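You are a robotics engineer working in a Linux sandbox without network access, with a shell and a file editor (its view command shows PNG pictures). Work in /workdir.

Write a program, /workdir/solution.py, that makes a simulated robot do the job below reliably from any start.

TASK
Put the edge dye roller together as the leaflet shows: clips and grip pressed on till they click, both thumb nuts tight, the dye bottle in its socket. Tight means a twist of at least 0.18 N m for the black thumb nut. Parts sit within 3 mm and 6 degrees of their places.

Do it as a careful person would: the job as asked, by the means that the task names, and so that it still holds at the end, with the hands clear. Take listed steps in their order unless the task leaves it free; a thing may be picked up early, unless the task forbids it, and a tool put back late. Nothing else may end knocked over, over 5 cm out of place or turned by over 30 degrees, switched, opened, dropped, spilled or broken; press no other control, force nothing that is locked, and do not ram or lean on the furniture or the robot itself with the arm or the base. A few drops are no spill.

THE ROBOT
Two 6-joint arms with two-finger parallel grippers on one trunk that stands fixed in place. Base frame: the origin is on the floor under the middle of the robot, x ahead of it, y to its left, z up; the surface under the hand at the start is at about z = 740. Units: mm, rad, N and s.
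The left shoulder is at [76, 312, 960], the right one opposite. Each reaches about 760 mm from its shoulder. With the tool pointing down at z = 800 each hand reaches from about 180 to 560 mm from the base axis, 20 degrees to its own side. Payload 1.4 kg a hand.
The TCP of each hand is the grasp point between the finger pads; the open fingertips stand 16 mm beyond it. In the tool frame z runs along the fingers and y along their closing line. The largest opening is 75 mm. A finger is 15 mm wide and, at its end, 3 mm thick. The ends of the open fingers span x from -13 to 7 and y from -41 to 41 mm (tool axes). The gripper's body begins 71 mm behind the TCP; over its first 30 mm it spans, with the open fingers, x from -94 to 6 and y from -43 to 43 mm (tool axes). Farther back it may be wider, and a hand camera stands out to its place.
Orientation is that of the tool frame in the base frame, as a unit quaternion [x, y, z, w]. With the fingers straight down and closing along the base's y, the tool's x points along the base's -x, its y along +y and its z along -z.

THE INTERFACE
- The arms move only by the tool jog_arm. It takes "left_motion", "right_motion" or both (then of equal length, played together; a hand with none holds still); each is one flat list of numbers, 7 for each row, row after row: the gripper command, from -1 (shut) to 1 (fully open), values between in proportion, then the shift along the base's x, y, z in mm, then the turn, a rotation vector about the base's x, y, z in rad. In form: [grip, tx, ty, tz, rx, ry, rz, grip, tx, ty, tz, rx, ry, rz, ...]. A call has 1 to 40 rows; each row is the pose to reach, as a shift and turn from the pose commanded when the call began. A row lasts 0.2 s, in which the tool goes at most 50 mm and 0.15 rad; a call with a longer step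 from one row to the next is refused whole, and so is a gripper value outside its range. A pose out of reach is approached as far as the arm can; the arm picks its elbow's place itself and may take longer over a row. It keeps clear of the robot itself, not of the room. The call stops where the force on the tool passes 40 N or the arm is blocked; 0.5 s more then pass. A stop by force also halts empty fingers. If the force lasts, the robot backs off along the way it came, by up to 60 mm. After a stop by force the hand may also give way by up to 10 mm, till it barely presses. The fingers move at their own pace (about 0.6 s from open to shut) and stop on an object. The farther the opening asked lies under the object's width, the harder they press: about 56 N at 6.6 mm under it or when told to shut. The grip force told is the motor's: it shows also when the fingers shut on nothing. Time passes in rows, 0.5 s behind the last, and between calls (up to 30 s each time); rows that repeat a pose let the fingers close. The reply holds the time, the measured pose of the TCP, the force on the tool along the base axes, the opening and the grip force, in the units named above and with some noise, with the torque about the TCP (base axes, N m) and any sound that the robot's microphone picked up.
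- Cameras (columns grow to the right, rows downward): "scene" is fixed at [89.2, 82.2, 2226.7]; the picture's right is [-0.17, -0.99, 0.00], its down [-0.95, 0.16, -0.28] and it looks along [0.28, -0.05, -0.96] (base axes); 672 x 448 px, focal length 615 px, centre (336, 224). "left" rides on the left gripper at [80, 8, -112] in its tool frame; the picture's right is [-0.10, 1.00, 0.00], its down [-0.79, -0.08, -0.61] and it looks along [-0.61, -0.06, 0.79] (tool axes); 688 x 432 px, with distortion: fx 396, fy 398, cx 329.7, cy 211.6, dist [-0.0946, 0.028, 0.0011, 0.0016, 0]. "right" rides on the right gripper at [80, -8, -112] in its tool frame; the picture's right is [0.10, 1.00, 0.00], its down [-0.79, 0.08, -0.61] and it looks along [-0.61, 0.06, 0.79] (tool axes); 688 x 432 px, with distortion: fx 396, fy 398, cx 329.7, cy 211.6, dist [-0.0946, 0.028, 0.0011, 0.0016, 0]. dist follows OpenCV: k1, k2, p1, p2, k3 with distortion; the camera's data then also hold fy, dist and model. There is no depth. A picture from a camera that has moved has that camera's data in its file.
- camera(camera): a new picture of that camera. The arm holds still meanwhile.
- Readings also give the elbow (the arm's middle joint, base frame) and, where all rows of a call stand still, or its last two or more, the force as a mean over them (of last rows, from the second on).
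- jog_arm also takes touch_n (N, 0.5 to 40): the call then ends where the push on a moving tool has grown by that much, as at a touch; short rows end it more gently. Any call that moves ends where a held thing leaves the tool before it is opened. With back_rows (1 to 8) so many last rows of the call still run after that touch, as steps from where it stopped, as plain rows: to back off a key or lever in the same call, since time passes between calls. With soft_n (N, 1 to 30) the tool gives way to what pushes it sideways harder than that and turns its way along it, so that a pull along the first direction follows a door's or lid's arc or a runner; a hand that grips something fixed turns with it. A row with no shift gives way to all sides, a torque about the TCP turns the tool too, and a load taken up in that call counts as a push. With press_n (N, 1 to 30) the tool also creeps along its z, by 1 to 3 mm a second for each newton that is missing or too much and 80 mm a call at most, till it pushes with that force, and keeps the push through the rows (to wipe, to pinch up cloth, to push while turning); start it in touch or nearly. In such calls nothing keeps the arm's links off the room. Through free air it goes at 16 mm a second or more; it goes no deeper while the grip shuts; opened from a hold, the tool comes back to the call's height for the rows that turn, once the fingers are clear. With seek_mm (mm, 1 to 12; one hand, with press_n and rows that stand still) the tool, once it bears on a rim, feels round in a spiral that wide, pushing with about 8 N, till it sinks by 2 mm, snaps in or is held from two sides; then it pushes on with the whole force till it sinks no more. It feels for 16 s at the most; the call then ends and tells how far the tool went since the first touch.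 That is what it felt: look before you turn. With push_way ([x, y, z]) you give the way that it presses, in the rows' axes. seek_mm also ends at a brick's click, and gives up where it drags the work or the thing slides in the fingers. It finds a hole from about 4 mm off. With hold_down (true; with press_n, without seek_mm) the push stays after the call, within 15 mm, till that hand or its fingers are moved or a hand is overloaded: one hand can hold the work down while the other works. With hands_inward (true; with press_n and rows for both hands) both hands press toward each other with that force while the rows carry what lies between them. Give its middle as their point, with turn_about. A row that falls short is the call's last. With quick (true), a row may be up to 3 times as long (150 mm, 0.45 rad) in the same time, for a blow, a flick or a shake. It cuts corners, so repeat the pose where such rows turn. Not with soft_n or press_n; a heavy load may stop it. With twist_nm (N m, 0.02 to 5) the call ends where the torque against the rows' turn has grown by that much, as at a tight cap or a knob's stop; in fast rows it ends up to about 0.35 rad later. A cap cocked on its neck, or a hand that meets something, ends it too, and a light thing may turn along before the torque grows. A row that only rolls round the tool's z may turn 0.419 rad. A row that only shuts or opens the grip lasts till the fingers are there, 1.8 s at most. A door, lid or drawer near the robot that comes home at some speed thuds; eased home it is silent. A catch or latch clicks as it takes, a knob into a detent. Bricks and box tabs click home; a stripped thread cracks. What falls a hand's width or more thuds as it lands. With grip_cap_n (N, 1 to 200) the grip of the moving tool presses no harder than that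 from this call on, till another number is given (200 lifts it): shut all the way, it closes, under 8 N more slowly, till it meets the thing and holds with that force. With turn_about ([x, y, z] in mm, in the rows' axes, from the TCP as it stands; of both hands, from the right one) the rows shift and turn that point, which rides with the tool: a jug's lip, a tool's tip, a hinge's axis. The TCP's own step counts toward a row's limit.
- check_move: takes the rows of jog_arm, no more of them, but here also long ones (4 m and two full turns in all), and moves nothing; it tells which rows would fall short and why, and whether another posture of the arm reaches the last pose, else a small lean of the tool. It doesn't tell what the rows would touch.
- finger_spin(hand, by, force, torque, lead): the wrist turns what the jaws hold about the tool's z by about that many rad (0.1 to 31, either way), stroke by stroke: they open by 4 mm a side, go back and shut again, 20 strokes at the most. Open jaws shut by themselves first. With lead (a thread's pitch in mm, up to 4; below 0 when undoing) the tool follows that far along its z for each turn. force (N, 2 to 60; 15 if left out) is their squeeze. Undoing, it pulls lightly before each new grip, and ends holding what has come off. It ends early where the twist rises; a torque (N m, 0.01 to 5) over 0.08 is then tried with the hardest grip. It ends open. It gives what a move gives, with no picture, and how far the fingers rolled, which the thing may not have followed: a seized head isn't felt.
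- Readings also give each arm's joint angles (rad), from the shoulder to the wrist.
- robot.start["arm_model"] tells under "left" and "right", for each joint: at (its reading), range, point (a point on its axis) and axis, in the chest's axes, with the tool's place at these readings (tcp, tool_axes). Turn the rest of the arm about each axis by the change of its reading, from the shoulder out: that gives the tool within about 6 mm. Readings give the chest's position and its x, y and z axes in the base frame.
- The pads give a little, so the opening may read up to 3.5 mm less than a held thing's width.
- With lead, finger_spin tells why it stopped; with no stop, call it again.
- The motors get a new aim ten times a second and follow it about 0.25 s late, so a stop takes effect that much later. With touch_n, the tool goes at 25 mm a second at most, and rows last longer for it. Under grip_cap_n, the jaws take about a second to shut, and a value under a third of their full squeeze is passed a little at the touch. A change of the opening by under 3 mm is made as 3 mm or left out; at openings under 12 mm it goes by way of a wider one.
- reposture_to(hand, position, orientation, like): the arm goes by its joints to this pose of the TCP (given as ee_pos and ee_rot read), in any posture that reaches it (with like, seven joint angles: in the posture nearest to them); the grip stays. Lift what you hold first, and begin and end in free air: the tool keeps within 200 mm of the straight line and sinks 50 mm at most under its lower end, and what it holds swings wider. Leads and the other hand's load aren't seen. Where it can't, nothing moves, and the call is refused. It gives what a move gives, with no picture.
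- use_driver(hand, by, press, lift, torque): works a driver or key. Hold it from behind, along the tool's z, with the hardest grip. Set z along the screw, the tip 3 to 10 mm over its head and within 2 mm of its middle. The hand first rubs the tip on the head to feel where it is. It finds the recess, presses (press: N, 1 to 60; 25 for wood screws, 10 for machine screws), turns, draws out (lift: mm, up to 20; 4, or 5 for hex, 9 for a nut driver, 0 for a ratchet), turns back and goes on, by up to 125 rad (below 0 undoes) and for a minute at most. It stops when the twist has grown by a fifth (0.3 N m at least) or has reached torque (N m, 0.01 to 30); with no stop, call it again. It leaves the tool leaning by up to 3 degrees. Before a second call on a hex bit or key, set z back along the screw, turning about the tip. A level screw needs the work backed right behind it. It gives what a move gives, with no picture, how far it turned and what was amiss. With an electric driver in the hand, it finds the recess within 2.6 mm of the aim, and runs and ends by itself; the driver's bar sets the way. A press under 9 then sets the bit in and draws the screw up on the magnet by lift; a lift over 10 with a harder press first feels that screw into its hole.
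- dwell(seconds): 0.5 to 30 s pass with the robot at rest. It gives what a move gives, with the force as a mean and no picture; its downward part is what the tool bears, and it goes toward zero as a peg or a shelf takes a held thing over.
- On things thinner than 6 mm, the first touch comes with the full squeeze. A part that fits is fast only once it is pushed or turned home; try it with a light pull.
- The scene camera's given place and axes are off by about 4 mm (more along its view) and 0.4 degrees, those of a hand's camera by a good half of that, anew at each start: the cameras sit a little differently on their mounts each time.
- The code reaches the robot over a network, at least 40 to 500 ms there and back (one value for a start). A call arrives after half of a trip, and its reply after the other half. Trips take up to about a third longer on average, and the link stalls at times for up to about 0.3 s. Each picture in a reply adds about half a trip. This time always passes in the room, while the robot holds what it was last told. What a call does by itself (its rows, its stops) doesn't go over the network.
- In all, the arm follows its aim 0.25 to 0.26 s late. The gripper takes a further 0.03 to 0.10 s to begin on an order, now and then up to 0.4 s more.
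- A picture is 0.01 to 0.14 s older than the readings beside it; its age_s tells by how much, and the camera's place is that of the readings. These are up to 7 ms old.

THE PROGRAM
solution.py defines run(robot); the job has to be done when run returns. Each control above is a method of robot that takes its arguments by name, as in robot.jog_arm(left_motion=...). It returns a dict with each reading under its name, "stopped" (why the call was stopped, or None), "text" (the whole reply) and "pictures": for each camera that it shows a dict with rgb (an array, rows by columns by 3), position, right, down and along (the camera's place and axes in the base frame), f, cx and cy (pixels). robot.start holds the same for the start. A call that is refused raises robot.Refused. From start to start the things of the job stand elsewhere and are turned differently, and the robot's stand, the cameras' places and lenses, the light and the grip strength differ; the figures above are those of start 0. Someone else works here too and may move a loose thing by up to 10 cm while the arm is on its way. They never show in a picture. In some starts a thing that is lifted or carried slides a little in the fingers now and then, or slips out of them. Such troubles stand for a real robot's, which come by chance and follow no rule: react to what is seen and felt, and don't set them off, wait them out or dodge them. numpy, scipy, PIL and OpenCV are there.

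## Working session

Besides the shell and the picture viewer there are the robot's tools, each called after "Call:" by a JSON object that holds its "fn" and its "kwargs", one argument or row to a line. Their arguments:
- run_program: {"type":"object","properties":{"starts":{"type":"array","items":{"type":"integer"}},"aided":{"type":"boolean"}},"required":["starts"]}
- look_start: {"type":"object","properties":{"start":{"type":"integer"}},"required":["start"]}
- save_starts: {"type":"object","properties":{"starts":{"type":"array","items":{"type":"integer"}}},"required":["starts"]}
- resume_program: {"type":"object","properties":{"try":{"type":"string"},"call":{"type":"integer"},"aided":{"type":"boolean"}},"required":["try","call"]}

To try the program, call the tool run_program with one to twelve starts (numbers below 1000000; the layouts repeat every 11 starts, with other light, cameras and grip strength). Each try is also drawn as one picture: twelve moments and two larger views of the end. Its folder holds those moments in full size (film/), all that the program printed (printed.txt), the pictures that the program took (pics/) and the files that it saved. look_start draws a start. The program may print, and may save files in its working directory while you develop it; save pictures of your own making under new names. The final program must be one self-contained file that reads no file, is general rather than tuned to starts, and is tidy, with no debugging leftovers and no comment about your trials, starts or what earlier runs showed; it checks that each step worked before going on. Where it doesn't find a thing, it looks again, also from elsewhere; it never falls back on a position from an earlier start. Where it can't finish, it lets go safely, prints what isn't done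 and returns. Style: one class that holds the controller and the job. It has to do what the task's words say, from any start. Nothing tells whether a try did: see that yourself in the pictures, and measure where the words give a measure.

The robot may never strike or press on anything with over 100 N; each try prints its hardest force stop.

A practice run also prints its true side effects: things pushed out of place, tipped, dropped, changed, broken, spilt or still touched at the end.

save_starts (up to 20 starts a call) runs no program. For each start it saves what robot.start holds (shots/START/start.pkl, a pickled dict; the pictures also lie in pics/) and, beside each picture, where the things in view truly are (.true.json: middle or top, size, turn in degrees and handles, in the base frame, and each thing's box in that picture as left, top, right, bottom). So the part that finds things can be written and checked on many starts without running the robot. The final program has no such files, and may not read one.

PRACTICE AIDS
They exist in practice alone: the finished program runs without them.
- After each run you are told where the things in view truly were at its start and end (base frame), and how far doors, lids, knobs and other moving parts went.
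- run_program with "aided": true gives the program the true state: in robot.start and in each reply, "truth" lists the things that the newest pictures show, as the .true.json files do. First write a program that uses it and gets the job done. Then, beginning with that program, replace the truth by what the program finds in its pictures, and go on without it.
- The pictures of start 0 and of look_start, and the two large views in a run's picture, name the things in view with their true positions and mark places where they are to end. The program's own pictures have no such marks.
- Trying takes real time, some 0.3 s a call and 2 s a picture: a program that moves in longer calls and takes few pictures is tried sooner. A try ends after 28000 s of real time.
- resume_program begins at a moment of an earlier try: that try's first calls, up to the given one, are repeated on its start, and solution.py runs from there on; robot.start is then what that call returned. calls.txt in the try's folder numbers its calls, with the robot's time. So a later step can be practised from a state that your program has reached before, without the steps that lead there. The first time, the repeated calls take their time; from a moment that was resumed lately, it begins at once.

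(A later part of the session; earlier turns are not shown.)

```bash
cd /workdir; p(){ echo "=== $1"; sed -n "$2p" runs/019_start$1/log.txt | cut -c1-230; }; p 132 138,160; p 133 112,137; p 133 195,240; p 140 160,240
```

```text
=== 132
       pic166 l parts b:0.55(-0.2 -0.1 -0.0)0.0 wiper:0.64(-0.1 0.0 -0.1)0.2
       pic169 l parts b:0.62(0.1 -0.4 0.1)0.1 wiper:0.67(-0.3 -0.1 0.1)0.5
[169 410s] held open 26.7 vs plan (-0.1 -0.2 0.3)(-0.3 -0.0 -0.1)
       pic171 l roller:0.65(-0.1 0.7 -0.1)0.2 trough:0.64(-1.8 0.7 0.1)0.4 roller :0.67(0.7 -0.0 0.5)0.2 wiper:0.70(0.5 -0.0 -0.1)1.1 base:0.68(0.5 -0.3 -0.3)0.1 cheek:0.72(0.2 -0.1 -0.3)0.2 cheek:0.70(-0.0 -0.1 -0.1)0.1
       pic173 l roller:0.62(-0.1 0.0 -0.2)0.1 trough:0.58(-0.2 0.2 0.3)0.2 roller :0.67(0.7 0.0 0.1)0.1 wiper:0.66(-0.0 -0.0 0.1)0.0 base:0.65(0.2 -0.0 -0.0)0.0 cheek:0.66(0.3 -0.0 -0.2)0.2 cheek:0.72(0.2 -0.0 -0.1)0.1
[173 420s] lined up wiper 0 (-0.8 -0.7 21.4)(0.2 0.1 -0.0) 0 F (-1.6 1.6 -0.3) lag (-0.6 -0.4 -0.6)
[174 423s] lower wiper 0 (-0.3 -0.4 15.5)(-0.1 -0.0 -0.1) F (2.1 -1.1 -0.5) lag (-0.3 -0.4 -0.8)
[175 425s] lower wiper 0 (0.2 -0.0 13.1)(-0.1 0.1 0.3) F (-1.2 0.8 -0.2) lag (0.2 0.0 2.8)
[176 428s] lower wiper 0 (-0.5 0.2 7.2)(0.1 0.2 0.0) F (-4.8 5.5 0.3) lag (1.0 -0.8 2.0)
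[177 430s] lower wiper 0 (-0.3 0.8 0.9)(0.1 0.2 0.0) F (-1.0 1.7 0.6) lag (1.3 -0.3 1.5)
[178 432s] lower wiper 0 (0.3 0.5 0.5)(0.1 -0.2 0.2) F (-1.6 1.7 0.3) lag (1.7 -0.5 7.4)
[179 436s] in wiper 0 (0.3 0.5 0.7)(0.1 0.1 0.1) 0 F (0.8 -0.7 0.3) lag (2.0 -1.2 3.8)
       pic180 l roller:0.59(-0.3 0.5 -0.5)0.2 trough:0.39(0.0 0.0 0.0)0.0 roller :0.70(0.8 0.0 -0.0)0.1 wiper:0.51(0.3 -0.0 0.0)1.0 base:0.55(0.0 0.0 0.1)0.1 cheek:0.68(0.2 -0.0 -0.1)0.1 cheek:0.74(-0.1 -0.1 -0.0)0.2 WIDE:0.51(0.0
       pic186 l roller:0.66(-0.7 -0.6 0.3)0.1 roller :0.64(0.4 -0.0 -0.1)0.0 cheek:0.73(0.0 -0.0 -0.1)0.1 base:0.69(0.0 -0.0 -0.0)0.0 wiper:0.54(0.1 -2.8 0.1)1.2
[186 445s] released wiper 0 (0.2 -2.4 0.4)(0.2 -2.2 0.3) 0.54 0.40 [0.4 0.1 0.2]
[186 445s] MISHAP the wiper does not seem to sit
[187 449s] == fit the wiper
       pic190 r roller:0.47(0.7 -0.2 -1.0)0.2 cheek:0.73(-0.4 -0.0 0.3)0.1 trough:0.65(0.3 -0.2 0.5)0.3 base:0.70(-0.3 -0.0 0.2)0.1 wiper:0.39(0.0 0.0 0.0)0.0
[190 462s] released wiper 0 (0.3 -2.4 0.3)(0.2 -2.2 0.3) 0.39 0.42 [ 0.8 -2.  -0.1]
[190 462s] PICK wiper (559.3 -51.4 781.9)(-179.7 2.1 -0.4) right seat 0 cost 8.3 w 27 skew (0 0 0) z (0.42 0.01 -0.91) x (-0.91 -0.00 -0.42) -> z (0.38 0.00 -0.92) x (-0.92 0.00 -0.38)
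       pic192 r base:0.74(-0.4 -0.9 0.1)0.2 roller:0.61(0.0 0.0 0.2)0.0 roller :0.66(0.6 0.0 -0.4)0.1 wiper:0.58(0.4 -0.1 -0.3)1.5
       pic196 r base:0.76(-0.7 -0.0 -0.5)0.1 roller:0.61(-0.0 0.0 0.1)0.0 cheek:0.74(0.0 -0.1 -0.2)0.2 wiper:0.63(0.0 0.0 -0.1)0.3
       pic198 r base:0.74(-0.3 0.1 -0.1)0.0 roller:0.58(-0.0 -0.0 0.1)0.0 cheek:0.79(0.1 -0.0 -0.2)0.1 wiper:0.61(-0.0 -0.0 -0.0)0.1
=== 133
[135 297s] PICK cheek (365.8 146.3 739.9)(59.3 0.5 -1.1) right seat 0 cost 1.8 w 10 skew (0 0 0) z (0.21 0.31 -0.93) x (-0.47 -0.80 -0.37) -> z (0.38 0.00 -0.93) x (-0.93 -0.00 -0.38)
       pic138 r parts b:0.76(-0.8 -0.1 -1.4)0.3 cheek:0.73(-0.3 -0.6 -0.6)1.0
       pic142 r parts b:0.77(0.0 -0.6 0.9)0.2 cheek:0.64(-0.4 0.1 0.4)0.7
       pic144 r parts b:0.76(-0.3 -0.6 0.3)0.1 cheek:0.68(0.2 0.3 0.1)0.1
       pic147 r parts b:0.76(-0.1 0.5 0.6)0.1 cheek:0.64(1.0 0.8 -0.7)0.5
[147 323s] held open 9.3 vs plan (-0.6 -0.0 1.3)(0.4 -0.3 -0.0)
       pic149 r cheek:0.75(-0.4 0.5 -1.0)0.2 parts b:0.68(-0.5 0.3 0.1)0.1 roller :0.64(0.1 -0.2 0.2)0.1 cheek:0.68(0.7 -0.0 -0.5)0.6 base:0.75(-0.1 -0.1 0.1)0.0
       pic151 r cheek:0.75(0.2 -0.4 -0.0)0.2 trough:0.85(0.4 -0.3 -0.6)0.7 roller :0.68(-0.7 -0.3 0.3)0.1 cheek:0.73(-0.5 -0.0 0.2)0.2 base:0.68(-0.2 -0.0 0.2)0.1
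[151 332s] lined up cheek 0 (0.3 0.6 20.5)(0.1 0.0 -0.1) 0 F (3.0 -0.9 -1.0) lag (0.1 -0.2 0.3)
[152 334s] lower cheek 0 (1.4 0.2 17.1)(0.1 -0.1 -0.1) F (0.0 0.3 -1.0) lag (1.3 0.1 1.8)
[153 336s] lower cheek 0 (0.1 0.3 13.3)(0.1 0.0 -0.1) F (-0.5 1.0 -1.5) lag (0.1 0.2 1.2)
[154 338s] lower cheek 0 (0.2 0.7 10.1)(0.2 -0.1 0.0) F (-3.3 -0.3 -1.0) lag (0.1 0.6 1.9)
[155 340s] lower cheek 0 (-0.2 -0.2 5.8)(0.1 0.1 -0.1) F (0.1 0.7 -0.4) lag (1.3 -0.1 2.1)
[156 341s] lower cheek 0 (-0.3 0.2 2.0)(0.1 0.1 -0.1) F (-0.1 0.2 -1.3) lag (1.1 0.3 2.5)
[157 343s] lower cheek 0 (0.5 0.1 -0.3)(0.3 0.0 -0.1) F (0.1 0.6 -0.1) lag (1.8 0.1 4.2)
[158 345s] lower cheek 0 (1.0 -0.7 -1.0)(0.3 -0.1 -0.1) F (-4.9 -0.4 3.2) lag (2.2 -0.8 5.7)
[159 348s] in cheek 0 (0.5 -0.3 -0.1)(0.3 0.1 -0.1) 0 F (-0.3 0.2 0.4) lag (1.3 0.4 2.6)
       pic165 r roller :0.63(0.5 0.5 -0.6)0.2 cheek:0.74(-0.5 0.2 -0.5)0.1 parts b:0.67(0.1 0.1 0.4)0.1 base:0.67(-0.2 -0.2 0.1)0.0 cheek:0.79(0.3 2.7 -0.8)2.4
[165 355s] released cheek 0 (0.7 2.2 -0.8)(2.5 -0.3 -0.0) 0.79 0.72 [-0.   0.2 -0.3]
[165 355s] MISHAP the cheek does not seem to sit
[166 358s] == fit the cheek
       pic168 r trough:0.83(-1.1 0.1 0.2)0.4 cheek:0.67(0.2 0.3 -0.2)0.0 bottle:0.00(0.0 0.0 0.0)0.0 base:0.63(-0.1 0.2 0.1)0.0 cheek:0.71(0.5 -0.2 -0.3)0.4
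[168 361s] released cheek 0 (1.3 2.1 -1.2)(2.2 -0.5 -0.1) 0.71 0.71 [ 0.4  0.1 -0.4]
       cheek:0.71(0.3 -0.0 -0.2)0.3
[168 361s] == fit the roller
[168 361s] PICK roller (430.2 -429.6 780.7)(-13.6 0.0 -0.2) right seat 0 cost 0.6 w 20 skew (0 0 0) z (-0.00 -0.00 -1.00) x (-0.97 0.24 0.00) -> z (-0.00 0.00 -1.00) x (-1.00 -0.00 0.00)
=== 133
       pic256 r base:0.64(-0.6 -1.5 0.3)0.1 roller :0.59(0.6 0.3 -0.8)0.2 roller:0.67(0.4 -0.4 -0.4)0.1 clip:0.70(-0.4 -0.3 0.1)0.1
       pic259 r base:0.64(-1.4 -0.1 0.8)0.2 roller :0.49(0.3 0.3 0.3)0.1 cheek:0.00(0.0 0.0 0.0)0.0 clip:0.72(-0.0 0.2 -0.0)0.1
       pic261 r base:0.66(-0.3 -0.5 0.2)0.1 roller :0.49(-0.0 0.1 0.2)0.1 cheek:0.00(0.0 0.0 0.0)0.0 clip:0.68(0.1 0.0 -0.1)0.2
       pic264 r base:0.71(0.0 0.4 0.4)0.1 roller :0.49(0.4 0.0 0.4)0.1 roller:0.00(0.0 0.0 0.0)0.0 clip:0.56(-0.6 -0.9 0.5)3.9
[264 529s] held open 12.8 vs plan (-0.2 -0.0 0.1)(0.1 3.9 -0.3)
       pic266 r roller :0.59(1.0 0.8 -1.3)0.2 roller:0.51(-1.0 0.9 0.5)0.2 trough:0.54(-0.5 -0.7 -0.0)0.4 clip:0.59(-1.1 -0.2 1.1)1.6 base:0.67(0.1 0.0 -0.2)0.1 cheek:0.68(-0.0 -0.1 -0.1)0.2
       pic268 r roller:0.51(-0.0 0.1 0.5)0.0 trough:0.53(0.0 0.1 -0.0)0.2 cheek:0.69(0.2 -0.4 -0.1)0.3 clip:0.50(-0.1 0.1 0.3)0.6 base:0.67(-0.0 0.0 -0.1)0.1 cheek:0.76(-0.1 -0.2 -0.2)0.2
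[268 536s] lined up clip 0 (-0.1 0.7 11.2)(0.4 -0.2 0.5) 0 F (-3.4 -0.3 -0.1) lag (-0.1 0.6 0.3)
[269 538s] lower clip 0 (1.3 -0.2 8.6)(0.4 -0.3 -0.3) F (1.9 0.3 -1.5) lag (1.2 -0.6 2.4)
[270 540s] lower clip 0 (0.2 -0.2 6.9)(0.2 -0.1 -0.2) F (1.9 0.0 0.1) lag (0.1 -0.4 3.2)
[271 542s] lower clip 0 (0.3 -0.3 6.5)(0.1 -0.1 -0.3) F (0.7 0.4 2.9) lag (0.2 -0.4 4.6)
[272 545s] peck clip 0 (-2.0 -0.6 4.6)(-0.0 0.1 -0.1) [-1.5  0.   0. ] 2.0 F (-0.3 -0.1 0.1) lag (2.0 -0.2 3.6)
[273 547s] lower clip 0 (-1.9 -0.4 4.4)(0.1 -0.3 -0.2) F (0.1 -0.2 2.9) lag (-0.0 0.1 4.8)
[276 554s] wiggle clip 0 (-2.6 -0.3 3.5)(0.2 0.5 -0.0) [-2.5 -1.7] 0.71 F (-0.2 -0.9 -1.2) lag (0.7 0.2 1.2)
[277 558s] in clip 0 (-2.5 -0.6 3.1)(0.1 -0.0 -0.3) 2 F (-1.1 -0.5 0.5) lag (0.7 -0.3 0.9)
       pic278 r roller:0.51(-1.3 0.0 0.1)0.4 trough:0.54(0.5 0.0 -0.3)0.1 cheek:0.71(0.3 -0.2 -0.2)0.3 clip:0.52(0.1 0.0 -0.1)0.2 base:0.67(0.2 -0.0 0.0)0.1 cheek:0.75(-0.1 -0.1 -0.1)0.1
[279 563s] press clip 0 (-1.6 -0.5 3.5)(0.3 -0.1 -0.1) 22 F (1.2 0.1 0.2) lag (0.4 -0.4 0.2)
[280 567s] press clip 0 (-1.7 -0.5 3.2)(0.4 -0.2 -0.1) 26 F (-2.9 -1.4 0.0) lag (-0.1 -0.1 -0.3)
[281 572s] press clip 0 (-1.8 -0.3 3.3)(0.5 -0.3 0.0) 30 F (-1.4 -0.8 -1.0) lag (0.0 0.1 0.1)
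       pic283 r roller :0.57(1.0 -0.0 0.0)0.1 roller:0.48(-0.4 0.2 0.1)0.1 trough:0.54(0.3 -0.1 -0.1)0.1 clip:0.51(-0.3 -0.1 0.2)0.6 base:0.68(0.2 -0.0 0.1)0.0 cheek:0.74(0.0 -0.0 -0.1)0.1
       pic285 r roller:0.51(-0.5 0.0 0.1)0.1 trough:0.56(0.2 0.0 0.0)0.1 cheek:0.70(0.1 -0.1 -0.1)0.1 clip:0.45(0.2 0.1 -0.1)0.5 base:0.65(0.1 -0.0 0.0)0.0 cheek:0.75(-0.0 -0.0 -0.1)0.1
[285 577s] lined up clip 0 (-0.5 -0.4 10.7)(0.3 -0.3 -0.1) 0 F (-0.1 -1.0 -0.2) lag (-0.6 -0.2 -0.1)
[286 580s] lower clip 0 (1.6 -0.0 7.1)(0.2 -0.1 -0.3) F (0.7 -0.6 1.3) lag (1.5 -0.2 1.4)
[287 582s] lower clip 0 (1.1 -0.3 6.6)(0.1 -0.4 -0.1) F (-2.4 -0.1 1.7) lag (1.0 -0.4 4.5)
[288 585s] peck clip 0 (-2.1 0.1 4.0)(0.1 0.1 -0.1) [-2.  0.  0.] 2.0 F (-1.3 -0.4 0.2) lag (2.4 0.5 3.0)
[289 587s] lower clip 0 (-2.2 0.8 3.1)(0.1 -0.1 0.2) F (1.0 -1.0 0.1) lag (-0.1 0.6 4.1)
[292 594s] wiggle clip 0 (-1.8 0.6 3.2)(-0.0 0.0 -0.0) [-2.9 -2. ] 0.93 F (1.3 0.1 1.4) lag (1.6 0.0 2.1)
[293 598s] in clip 0 (-1.7 0.2 3.2)(-0.0 0.0 0.1) 2 F (-0.4 0.0 1.1) lag (0.7 -0.3 1.3)
       pic294 r roller:0.51(-0.4 0.3 0.3)0.1 trough:0.54(0.2 -0.0 -0.1)0.1 cheek:0.71(0.1 -0.1 -0.2)0.1 clip:0.50(0.0 0.1 -0.0)0.3 base:0.66(0.1 0.0 -0.0)0.1 cheek:0.75(0.0 0.0 -0.1)0.1
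[295 602s] press clip 0 (-2.0 -0.4 3.1)(0.4 0.0 0.2) 22 F (-2.0 -0.1 0.1) lag (-0.1 -0.4 -0.2)
[296 607s] press clip 0 (-2.1 -0.2 3.2)(0.5 0.0 0.3) 26 F (0.2 -1.0 -0.8) lag (-0.1 0.1 0.1)
[297 612s] press clip 0 (-2.4 0.8 3.0)(0.6 0.0 0.3) 30 F (-4.8 -1.4 0.6) lag (-0.3 0.9 -0.2)
[298 615s] MISHAP the clip does not go in
[298 615s] == put the clip down
       pic300 r base:0.67(0.3 0.5 0.5)0.0 roller :0.59(-0.1 0.0 -0.2)0.0 roller:0.52(-0.2 0.1 -0.0)0.1 clip:0.56(-0.5 -0.2 0.3)0.7
       pic302 r bottle:0.50(0.4 0.1 -1.5)0.3 clip:0.51(-0.1 0.1 -0.0)0.5
[310 640s] == find the clip
       pic312 r parts b:0.67(1.0 -1.3 1.1)0.3 bottle:0.50(0.0 0.1 -0.0)0.1
[312 643s] recognise clip (381 104 750) 50 0.71 (379.2 107.3 739.7)(149.9 0.0 -0.0) 
       clip:0.71(-0.3 0.5 -0.2)0.1
       pic314 r parts b:0.75(0.1 -1.8 0.1)0.3 bottle:0.50(0.4 0.1 -0.0)0.0 clip:0.68(0.3 -0.2 -0.2)0.2
[314 646s] FOUND clip (379.3 107.1 739.9)(149.8 0.0 -0.0)
[314 646s] == fit the clip
[314 646s] PICK clip (379.3 107.1 739.9)(149.8 0.0 -0.0) right seat 0 cost 1.8 w 14 skew (0 0 0) z (0.00 -0.00 -1.00) x (0.86 -0.50 0.00) -> z (-0.00 0.00 -1.00) x (-1.00 -0.00 0.00)
       pic316 r clip:0.69(-0.2 -0.3 0.5)0.8
       pic320 r bottle:0.48(-0.7 -0.5 -1.2)0.1 clip:0.72(-0.4 0.5 0.3)0.3
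=== 140
       pic214 l roller:0.58(-0.8 0.2 0.0)0.3 trough:0.65(-0.5 0.4 0.0)0.4 wiper:0.65(0.4 -0.1 0.0)1.3 base:0.49(0.2 -0.2 -0.3)0.1 cheek:0.64(-0.0 -0.2 0.1)0.3 cheek:0.70(0.6 -0.3 -0.1)0.3
       pic217 l roller:0.50(0.6 1.0 0.1)0.1 trough:0.53(0.1 0.5 0.0)0.5 wiper:0.63(-0.0 -0.1 0.1)0.4 base:0.54(0.3 0.1 0.1)0.2 cheek:0.69(0.3 -0.1 -0.1)0.2 cheek:0.54(0.3 -0.2 -0.1)0.3
       pic219 l roller:0.49(0.0 0.3 0.0)0.1 trough:0.54(0.1 0.2 -0.0)0.2 wiper:0.64(0.1 -0.0 -0.0)0.2 base:0.56(0.1 0.0 0.1)0.1 cheek:0.70(0.2 -0.1 -0.0)0.1 cheek:0.56(0.2 -0.0 -0.1)0.1
       pic221 l roller:0.50(-0.3 -0.3 -0.1)0.1 trough:0.46(0.1 -0.0 0.0)0.1 wiper:0.65(0.1 -0.0 0.0)0.1 base:0.58(0.0 0.0 0.1)0.1 cheek:0.67(0.1 -0.1 -0.0)0.1 cheek:0.56(0.3 -0.0 -0.1)0.0
[221 472s] lined up wiper 0 (-1.3 0.0 21.7)(0.1 -0.0 -0.1) 2 F (-0.1 -0.3 -1.0) lag (-1.3 -0.3 -0.2)
[222 475s] lower wiper 0 (1.6 -0.1 18.2)(-0.2 -0.1 0.1) F (-1.3 0.6 0.2) lag (1.4 -0.2 1.5)
[223 477s] lower wiper 0 (0.8 0.5 16.0)(0.1 -0.1 -0.0) F (-0.1 -1.4 0.3) lag (0.6 0.4 2.8)
[224 479s] lower wiper 0 (0.1 -0.2 15.4)(0.1 -0.1 -0.1) F (0.7 -1.9 1.2) lag (-0.1 -0.3 4.4)
[225 483s] peck wiper 0 (0.4 1.6 14.2)(0.2 0.4 0.2) [1.5 0.  0. ] 2.0 F (-4.7 3.2 2.1) lag (6.8 -3.7 14.6)
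[226 487s] peck wiper 0 (-0.3 1.6 14.0)(0.1 0.0 -0.0) [-1.  -0.7  0. ] 2.0 F (-4.4 3.7 1.9) lag (8.4 -3.2 15.7)
[227 491s] peck wiper 0 (3.1 -0.8 15.4)(0.2 -0.3 0.5) [ 2.  -1.3  0. ] 2.0 F (-0.4 -0.4 2.0) lag (8.7 -4.7 17.2)
[228 495s] peck wiper 0 (-1.3 -0.5 14.3)(-0.1 -0.1 0.2) [-2.4 -1.   0. ] 2.0 F (1.9 -4.1 2.2) lag (8.7 -4.7 16.0)
[229 499s] peck wiper 0 (-0.5 -0.8 14.0)(0.3 0.0 -0.4) [ 0.8 -0.8  0. ] 2.0 F (-4.7 4.5 2.7) lag (6.5 -5.4 15.8)
[230 503s] peck wiper 0 (2.7 -0.4 15.4)(0.3 -0.1 0.3) [ 2.1 -0.5  0. ] 2.0 F (0.8 -1.8 2.7) lag (8.2 -5.2 17.2)
[231 507s] peck wiper 0 (-1.8 -0.6 13.6)(-0.3 -0.1 0.2) [-3.1 -0.3  0. ] 2.0 F (-3.9 4.9 1.7) lag (8.9 -5.4 15.3)
[232 511s] peck wiper 0 (0.3 0.8 14.3)(0.4 0.2 -0.4) [ 1. -0.  0.] 2.0 F (-1.6 0.8 3.1) lag (7.3 -4.6 16.5)
[233 514s] peck wiper 0 (-1.5 -1.5 13.0)(-0.6 -0.5 0.8) [-3.6 -0.4  0. ] 2.0 F (-0.2 0.5 1.5) lag (9.5 -6.0 14.9)
[234 518s] peck wiper 0 (-2.1 -0.6 14.3)(-0.4 -0.3 0.3) [-4.3  0.2  0. ] 2.0 F (0.1 0.1 2.5) lag (9.8 -5.9 16.9)
[235 522s] peck wiper 0 (-3.1 -0.4 14.8)(-0.4 -0.3 -0.3) [-4.9  0.5  0. ] 2.0 F (0.1 -0.4 2.2) lag (9.3 -5.9 17.4)
[236 526s] peck wiper 0 (-0.4 -0.2 13.0)(-0.4 -0.1 0.5) [0.  0.6 0. ] 2.0 F (-0.2 -0.1 1.2) lag (7.3 -5.7 15.8)
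[237 530s] peck wiper 0 (0.4 0.9 12.7)(-0.4 0.2 0.5) [0.8 0.7 0. ] 2.0 F (-5.6 3.6 1.9) lag (7.5 -4.9 15.5)
[238 534s] peck wiper 0 (0.4 0.5 13.1)(-0.3 0.3 0.3) [1.7 0.4 0. ] 2.0 F (-2.3 0.0 2.5) lag (6.7 -5.1 16.3)
       pic240 l roller:0.58(0.0 0.9 0.1)0.3 trough:0.64(0.1 0.0 -0.0)0.0 wiper:0.64(-0.6 -0.1 0.1)1.7 base:0.59(0.1 0.0 -0.0)0.1 cheek:0.69(0.1 -0.1 -0.1)0.1 cheek:0.62(0.2 0.0 -0.1)0.1
       pic243 l roller:0.42(0.0 0.2 -0.2)0.1 trough:0.55(-0.0 0.0 0.1)0.1 wiper:0.60(-0.1 0.1 0.1)0.5 base:0.58(0.1 0.0 0.1)0.1 cheek:0.65(-0.1 -0.1 -0.0)0.0 cheek:0.52(-0.0 -0.0 0.0)0.1
[243 544s] lined up wiper 0 (-0.9 0.9 21.8)(0.1 0.4 0.3) 0 F (-3.1 3.2 -0.2) lag (-1.0 0.4 -0.0)
[244 546s] lower wiper 0 (1.8 -1.1 20.7)(-0.2 -0.4 -0.0) F (-0.5 0.6 0.5) lag (1.5 -1.1 3.8)
[245 550s] peck wiper 0 (-4.4 1.9 15.9)(0.5 0.9 -0.2) [-0.5  0.   0. ] 2.0 F (-1.7 1.4 0.9) lag (4.4 -3.6 11.5)
[246 554s] lower wiper 0 (-2.1 0.4 15.3)(-0.4 -0.6 0.1) F (-0.4 -0.2 -0.6) lag (1.8 -1.4 4.4)
[247 558s] peck wiper 0 (1.1 -0.3 15.7)(0.3 0.1 0.4) [ 1.6 -0.8  0. ] 2.0 F (0.5 -1.5 1.9) lag (7.4 -5.0 16.6)
[248 562s] peck wiper 0 (1.1 -0.6 15.7)(0.3 0.0 -0.1) [ 0.6 -0.6  0. ] 2.0 F (-1.5 0.1 1.6) lag (8.3 -5.4 16.6)
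[249 566s] peck wiper 0 (-0.5 0.5 15.3)(0.6 0.1 -0.7) [ 0.  -0.4  0. ] 2.0 F (-0.7 0.0 1.2) lag (7.4 -4.7 16.2)
[250 570s] peck wiper 0 (-2.8 -1.1 15.4)(-0.2 -0.1 0.5) [-3.  -0.6  0. ] 2.0 F (0.1 -0.3 1.9) lag (7.9 -5.6 16.1)
[251 574s] peck wiper 0 (3.1 0.6 15.4)(0.4 0.2 -0.1) [ 4.3 -0.7  0. ] 2.0 F (-2.9 2.9 2.4) lag (6.8 -4.2 16.4)
[252 578s] peck wiper 0 (-3.8 -0.0 15.5)(-0.1 0.0 -0.4) [-3.9 -0.1  0. ] 2.0 F (-1.0 0.4 1.8) lag (7.9 -5.2 16.2)
[253 582s] peck wiper 0 (3.9 0.1 15.9)(0.4 0.3 0.3) [ 4.9 -0.9  0. ] 2.0 F (2.4 -2.4 1.6) lag (7.0 -4.3 16.9)
[254 586s] peck wiper 0 (-0.1 -0.0 15.6)(0.4 0.1 -0.0) [-0.4 -0.7  0. ] 2.0 F (0.2 -0.5 2.0) lag (8.2 -4.8 16.5)
[255 590s] peck wiper 0 (-4.8 0.8 15.5)(0.2 0.1 -0.4) [-5.2 -0.2  0. ] 2.0 F (0.0 0.6 0.9) lag (8.3 -4.5 16.2)
[256 594s] peck wiper 0 (5.9 -2.5 15.7)(0.5 0.1 0.3) [ 5.5 -1.3  0. ] 2.0 F (0.5 -0.7 1.8) lag (8.2 -6.7 16.8)
[257 598s] peck wiper 0 (-2.7 0.7 15.5)(-0.2 0.1 0.1) [-1.6  0.   0. ] 2.0 F (-0.5 1.1 0.9) lag (6.8 -4.5 16.3)
[258 602s] peck wiper 0 (4.8 -0.2 15.2)(0.4 0.2 -0.6) [ 5.4 -0.7  0. ] 2.0 F (-0.1 -0.4 2.5) lag (7.4 -4.9 16.3)
[259 606s] MISHAP the wiper does not go in
[259 606s] == put the wiper down
       pic261 l base:0.58(-0.1 0.6 -0.4)0.2 wiper:0.64(0.0 -0.1 -0.1)0.8
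       pic263 l roller :0.47(-1.2 -1.5 0.6)0.1 wiper:0.77(-0.1 0.2 -0.3)2.2
[272 633s] == find the wiper
       pic274 l base:0.61(0.3 -0.8 -0.1)0.0 roller:0.42(0.1 0.0 -0.5)0.1 cheek:0.64(-0.1 0.0 0.1)0.1
[274 636s] recognise wiper (307 -49 752) 50 0.69 (306.8 -50.5 739.5)(86.9 0.0 0.0) 
       wiper:0.69(1.3 -2.4 0.0)3.2
       pic276 l roller :0.70(-0.7 -1.5 1.0)0.1 base:0.62(-0.4 0.6 0.3)0.1 trough:0.00(0.0 0.0 0.0)0.0 wiper:0.76(-0.2 0.2 0.3)0.1
[276 639s] FOUND wiper (306.8 -50.3 739.6)(86.8 0.1 0.1)
[276 639s] == fit the wiper
[276 639s] PICK wiper (306.8 -50.3 739.6)(86.8 0.1 0.1) right seat 0 cost 6.2 w 27 skew (0 0 0) z (0.03 0.50 -0.87) x (-0.05 -0.87 -0.50) -> z (0.50 0.00 -0.87) x (-0.87 -0.00 -0.50)
       pic279 r base:0.63(-1.2 -0.8 1.1)0.2 wiper:0.79(0.5 2.9 0.7)0.3
       pic282 r parts b:0.66(-0.9 2.1 -0.9)0.2 wiper:0.80(-0.3 -0.8 0.6)0.3
       pic284 r parts b:0.64(-0.6 1.1 -0.5)0.1 clip:0.58(0.6 0.1 -0.2)0.3 wiper:0.78(-0.4 -0.3 0.3)0.1
       pic287 r parts b:0.65(0.5 0.6 0.3)0.1 clip:0.61(0.4 0.1 -0.0)0.2 wiper:0.78(-0.5 -0.6 0.3)0.1
       pic290 r parts b:0.62(-0.6 1.2 0.6)0.1 wiper:0.80(-0.0 -0.1 0.1)0.1
[290 669s] held open 26.8 vs plan (-0.3 0.0 1.1)(0.0 0.1 0.0)
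       pic292 r trough:0.71(-0.8 -2.2 -0.7)0.1 bottle:0.58(1.7 -0.6 -0.4)0.3 roller:0.44(0.3 0.0 0.3)0.1 wiper:0.78(0.2 0.0 -0.1)1.1 base:0.71(0.0 0.1 -0.3)0.1 cheek:0.61(0.0 0.2 -0.2)0.1 cheek:0.60(-0.3 0.1 0.0)0.0
       pic295 r roller:0.60(-0.6 0.9 -0.1)0.1 trough:0.70(-0.2 -0.1 0.2)0.2 bottle:0.61(-0.9 0.4 0.2)0.2 wiper:0.74(-0.0 0.0 0.1)0.3 base:0.73(0.0 -0.0 -0.0)0.0 cheek:0.63(0.0 0.0 -0.1)0.1 cheek:0.67(-0.1 0.1 0.0)0.0
       pic297 r roller:0.57(-0.1 -0.2 -0.3)0.1 trough:0.53(-0.0 -0.1 0.0)0.1 bottle:0.62(0.0 -0.1 -0.3)0.0 wiper:0.73(-0.0 0.0 0.0)0.1 base:0.71(0.1 -0.1 -0.1)0.0 cheek:0.57(0.1 0.0 -0.1)0.0 cheek:0.65(-0.0 0.1 -0.0)0.0
[297 684s] lined up wiper 0 (-0.9 -0.3 22.5)(-0.1 0.3 0.0) 1 F (-2.5 -2.5 -1.3) lag (-0.4 -0.4 0.1)
[298 687s] lower wiper 0 (0.3 0.6 18.4)(0.2 0.1 -0.1) F (-2.4 -2.6 -0.2) lag (0.4 0.6 1.1)
[299 689s] lower wiper 0 (-0.1 0.3 14.1)(0.0 -0.1 0.0) F (-0.6 -0.7 0.1) lag (-0.2 0.4 0.8)
[300 691s] lower wiper 0 (0.0 0.4 13.6)(-0.1 -0.2 0.0) F (-1.2 -1.6 -0.4) lag (-0.2 0.5 4.5)
[301 695s] peck wiper 0 (-1.3 -1.4 8.8)(-0.2 0.1 -0.3) [-1.5  0.   0. ] 2.0 F (-0.7 0.0 0.0) lag (7.8 2.6 7.2)
[302 697s] lower wiper 0 (-1.2 -1.0 3.4)(-0.0 -0.1 -0.1) F (-1.2 -0.6 0.3) lag (1.5 1.3 2.0)
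[303 700s] lower wiper 0 (-1.1 -1.3 -0.7)(0.1 -0.1 -0.1) F (-0.6 -0.3 0.1) lag (1.7 0.8 3.3)
[304 702s] lower wiper 0 (-1.0 -1.1 -1.5)(-0.1 -0.2 0.1) F (-4.2 -2.5 2.0) lag (1.7 1.1 6.5)
[305 705s] in wiper 0 (-1.1 -2.1 -1.3)(-0.1 0.0 -0.3) 2 F (-4.8 -2.5 0.5) lag (1.8 0.1 3.1)
       pic306 r roller:0.58(-1.1 0.1 -0.8)0.0 trough:0.36(0.0 0.0 0.0)0.0 bottle:0.64(0.3 -0.0 0.3)0.1 wiper:0.60(-0.0 0.0 0.0)0.1 base:0.69(0.3 0.0 -0.1)0.1 cheek:0.73(0.1 0.1 -0.1)0.0 cheek:0.67(-0.1 0.0 -0.0)0.0 WIDE:0.60(0.0 0
[307 709s] slide 2.13 0.0 -0.8
[308 712s] slide 2.13 -0.44 -0.79
[309 715s] slide 2.13 -0.88 0.69
       pic310 r roller:0.59(-0.6 0.9 0.3)0.1 trough:0.33(0.0 0.0 0.0)0.0 bottle:0.64(0.1 -0.0 -0.1)0.0 wiper:0.59(0.0 -0.0 0.0)0.1 base:0.72(0.3 -0.0 -0.1)0.1 cheek:0.77(0.1 0.1 -0.2)0.1 cheek:0.66(-0.1 0.0 0.0)0.0 WIDE:0.59(0.0 0
[311 719s] slide 1.82 0.0 -0.72
[312 722s] slide 1.82 -0.41 -0.76
[313 725s] slide 1.82 -0.84 0.2
       pic314 r roller:0.62(-0.4 -0.1 0.0)0.1 trough:0.41(-0.1 -0.1 0.1)0.0 bottle:0.62(0.3 -0.1 -0.2)0.1 wiper:0.65(-0.0 -0.0 0.0)0.1 base:0.67(0.3 0.1 -0.1)0.1 cheek:0.74(0.1 0.0 -0.2)0.0 cheek:0.70(-0.1 0.0 -0.1)0.0
       pic320 r roller:0.60(-0.5 -0.2 0.4)0.0 cheek:0.62(-0.1 -0.0 -0.1)0.0 cheek:0.64(-0.0 0.1 -0.1)0.1 base:0.72(0.2 0.0 -0.1)0.1 wiper:0.56(0.0 -0.0 -0.9)0.6
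[320 733s] released wiper 0 (-0.5 0.4 0.3)(-0.1 0.1 -0.1) 0.56 0.57 [-0.2  0.4 -0. ]
```

```bash
cd /workdir; grep -E 'PICK clip|press clip|^\[.* in clip' runs/019_start133/log.txt | cut -c1-200; grep -h -E 'press (clip|grip)' runs/01[89]_*/log.txt | awk '{print $4,$(NF-8)}' | sort | uniq -c;  grep -h -E '\] in ' runs/01[89]_*/log.txt | awk '{a[$4]=a[$4]" "$(NF-8)} END{for(k in a) print k,a[k]}'; S=3 Z=tcp W=330 RAW=2 C=2 timeout 100 python3 dev/ov.py 019_start133 268 294
```

```text
[254 514s] PICK clip (445.8 -319.0 739.8)(53.2 -0.0 -0.1) right seat 0 cost 4.2 w 14 skew (0 0 0) z (0.00 -0.00 -1.00) x (-0.60 -0.80 -0.00) -> z (-0.00 0.00 -1.00) x (-1.00 -0.00 0.00)
[277 558s] in clip 0 (-2.5 -0.6 3.1)(0.1 -0.0 -0.3) 2 F (-1.1 -0.5 0.5) lag (0.7 -0.3 0.9)
[279 563s] press clip 0 (-1.6 -0.5 3.5)(0.3 -0.1 -0.1) 22 F (1.2 0.1 0.2) lag (0.4 -0.4 0.2)
[280 567s] press clip 0 (-1.7 -0.5 3.2)(0.4 -0.2 -0.1) 26 F (-2.9 -1.4 0.0) lag (-0.1 -0.1 -0.3)
[281 572s] press clip 0 (-1.8 -0.3 3.3)(0.5 -0.3 0.0) 30 F (-1.4 -0.8 -1.0) lag (0.0 0.1 0.1)
[293 598s] in clip 0 (-1.7 0.2 3.2)(-0.0 0.0 0.1) 2 F (-0.4 0.0 1.1) lag (0.7 -0.3 1.3)
[295 602s] press clip 0 (-2.0 -0.4 3.1)(0.4 0.0 0.2) 22 F (-2.0 -0.1 0.1) lag (-0.1 -0.4 -0.2)
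[296 607s] press clip 0 (-2.1 -0.2 3.2)(0.5 0.0 0.3) 26 F (0.2 -1.0 -0.8) lag (-0.1 0.1 0.1)
[297 612s] press clip 0 (-2.4 0.8 3.0)(0.6 0.0 0.3) 30 F (-4.8 -1.4 0.6) lag (-0.3 0.9 -0.2)
[314 646s] PICK clip (379.3 107.1 739.9)(149.8 0.0 -0.0) right seat 0 cost 1.8 w 14 skew (0 0 0) z (0.00 -0.00 -1.00) x (0.86 -0.50 0.00) -> z (-0.00 0.00 -1.00) x (-1.00 -0.00 0.00)
[338 696s] in clip 0 (-0.6 0.4 0.8)(0.1 -0.0 -0.1) 0 F (0.8 -0.4 0.6) lag (0.5 0.4 1.6)
[340 701s] press clip 0 (-0.4 -0.5 -0.3)(-0.1 -0.6 -0.2) 22 F (-0.6 -0.5 -0.7) lag (-0.3 -0.3 -0.9)
[345 707s] PICK clip (655.3 43.3 739.6)(25.3 -0.1 0.0) right seat 1 cost 11.2 w 14 skew (0 0 0) z (0.64 0.30 -0.71) x (-0.64 -0.30 -0.71) -> z (0.70 0.00 -0.71) x (-0.71 -0.00 -0.70)
[376 760s] in clip 1 (-0.4 -0.6 0.5)(0.0 -0.1 0.0) 0 F (0.8 0.2 0.8) lag (2.9 0.6 2.1)
[378 765s] press clip 1 (0.3 -1.3 1.1)(0.3 -0.4 -0.3) 22 F (-0.4 -0.5 0.6) lag (1.0 -0.8 0.2)
[379 770s] press clip 1 (0.7 -0.9 1.1)(0.5 -0.5 -0.2) 26 F (-0.7 -0.2 0.6) lag (0.3 0.3 0.1)
[380 774s] press clip 1 (0.3 -0.5 -0.4)(1.2 -0.2 -0.3) 30 F (-3.0 -1.9 -0.6) lag (-0.3 0.1 -1.4)
     46 clip 22
     26 clip 26
      9 clip 30
     20 grip 16
     18 grip 20
clip  0 0 6 0 6 13 0 0 0 4 0 2 4 0 0 0 0 0 0 0 0 0 0 0 0 2 2 2 0 0 0 0 0 0 0 0 0 0 0 0 0 0 0 0 0 0
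wiper  2 0 3 4 2 2 0 0 0 0 0 0 0 0 0 2 2 0 2 0 0
fence  0 0 0 0 0 0 0 0 0 0 0 0 0 2 2 0 0 2 0 0
nut  0 0 0 0 4 2 0 0 0 3 0 2 0 0 0 0 0 0 0 0 0 2 0 0 0 0 0 5 0 0 0 0 2 2 8 0 0 0 0 0 0 0
trough  0 0 0 4 0 0 0 8 0 0 0 0 0 4 0 0 0 0 0 0 0
plate  0 0 2 0 0 0 0 0 0 0 0 0 0 0 0 0 0 0 2 0
cheek  0 2 3 0 2 0 0 0 0 2 0 0 0 3 0 0 0 0 0 0 0 2 0 2 0 0 0 0 0 0 0 0 2 0 2 0 0 0 0 0 0
roller  0 0 0 0 0 0 0 0 0 0 0 0 0 0 0 0 0 0 0 0
bottle  0 0 0 0 0 11 0 0 0 0 2 0 0 0 0 0 0 0 0
grip  2 0 0 3 0 0 0 0 4 10 2 0 8 0 0 0 0 0 0 0
```

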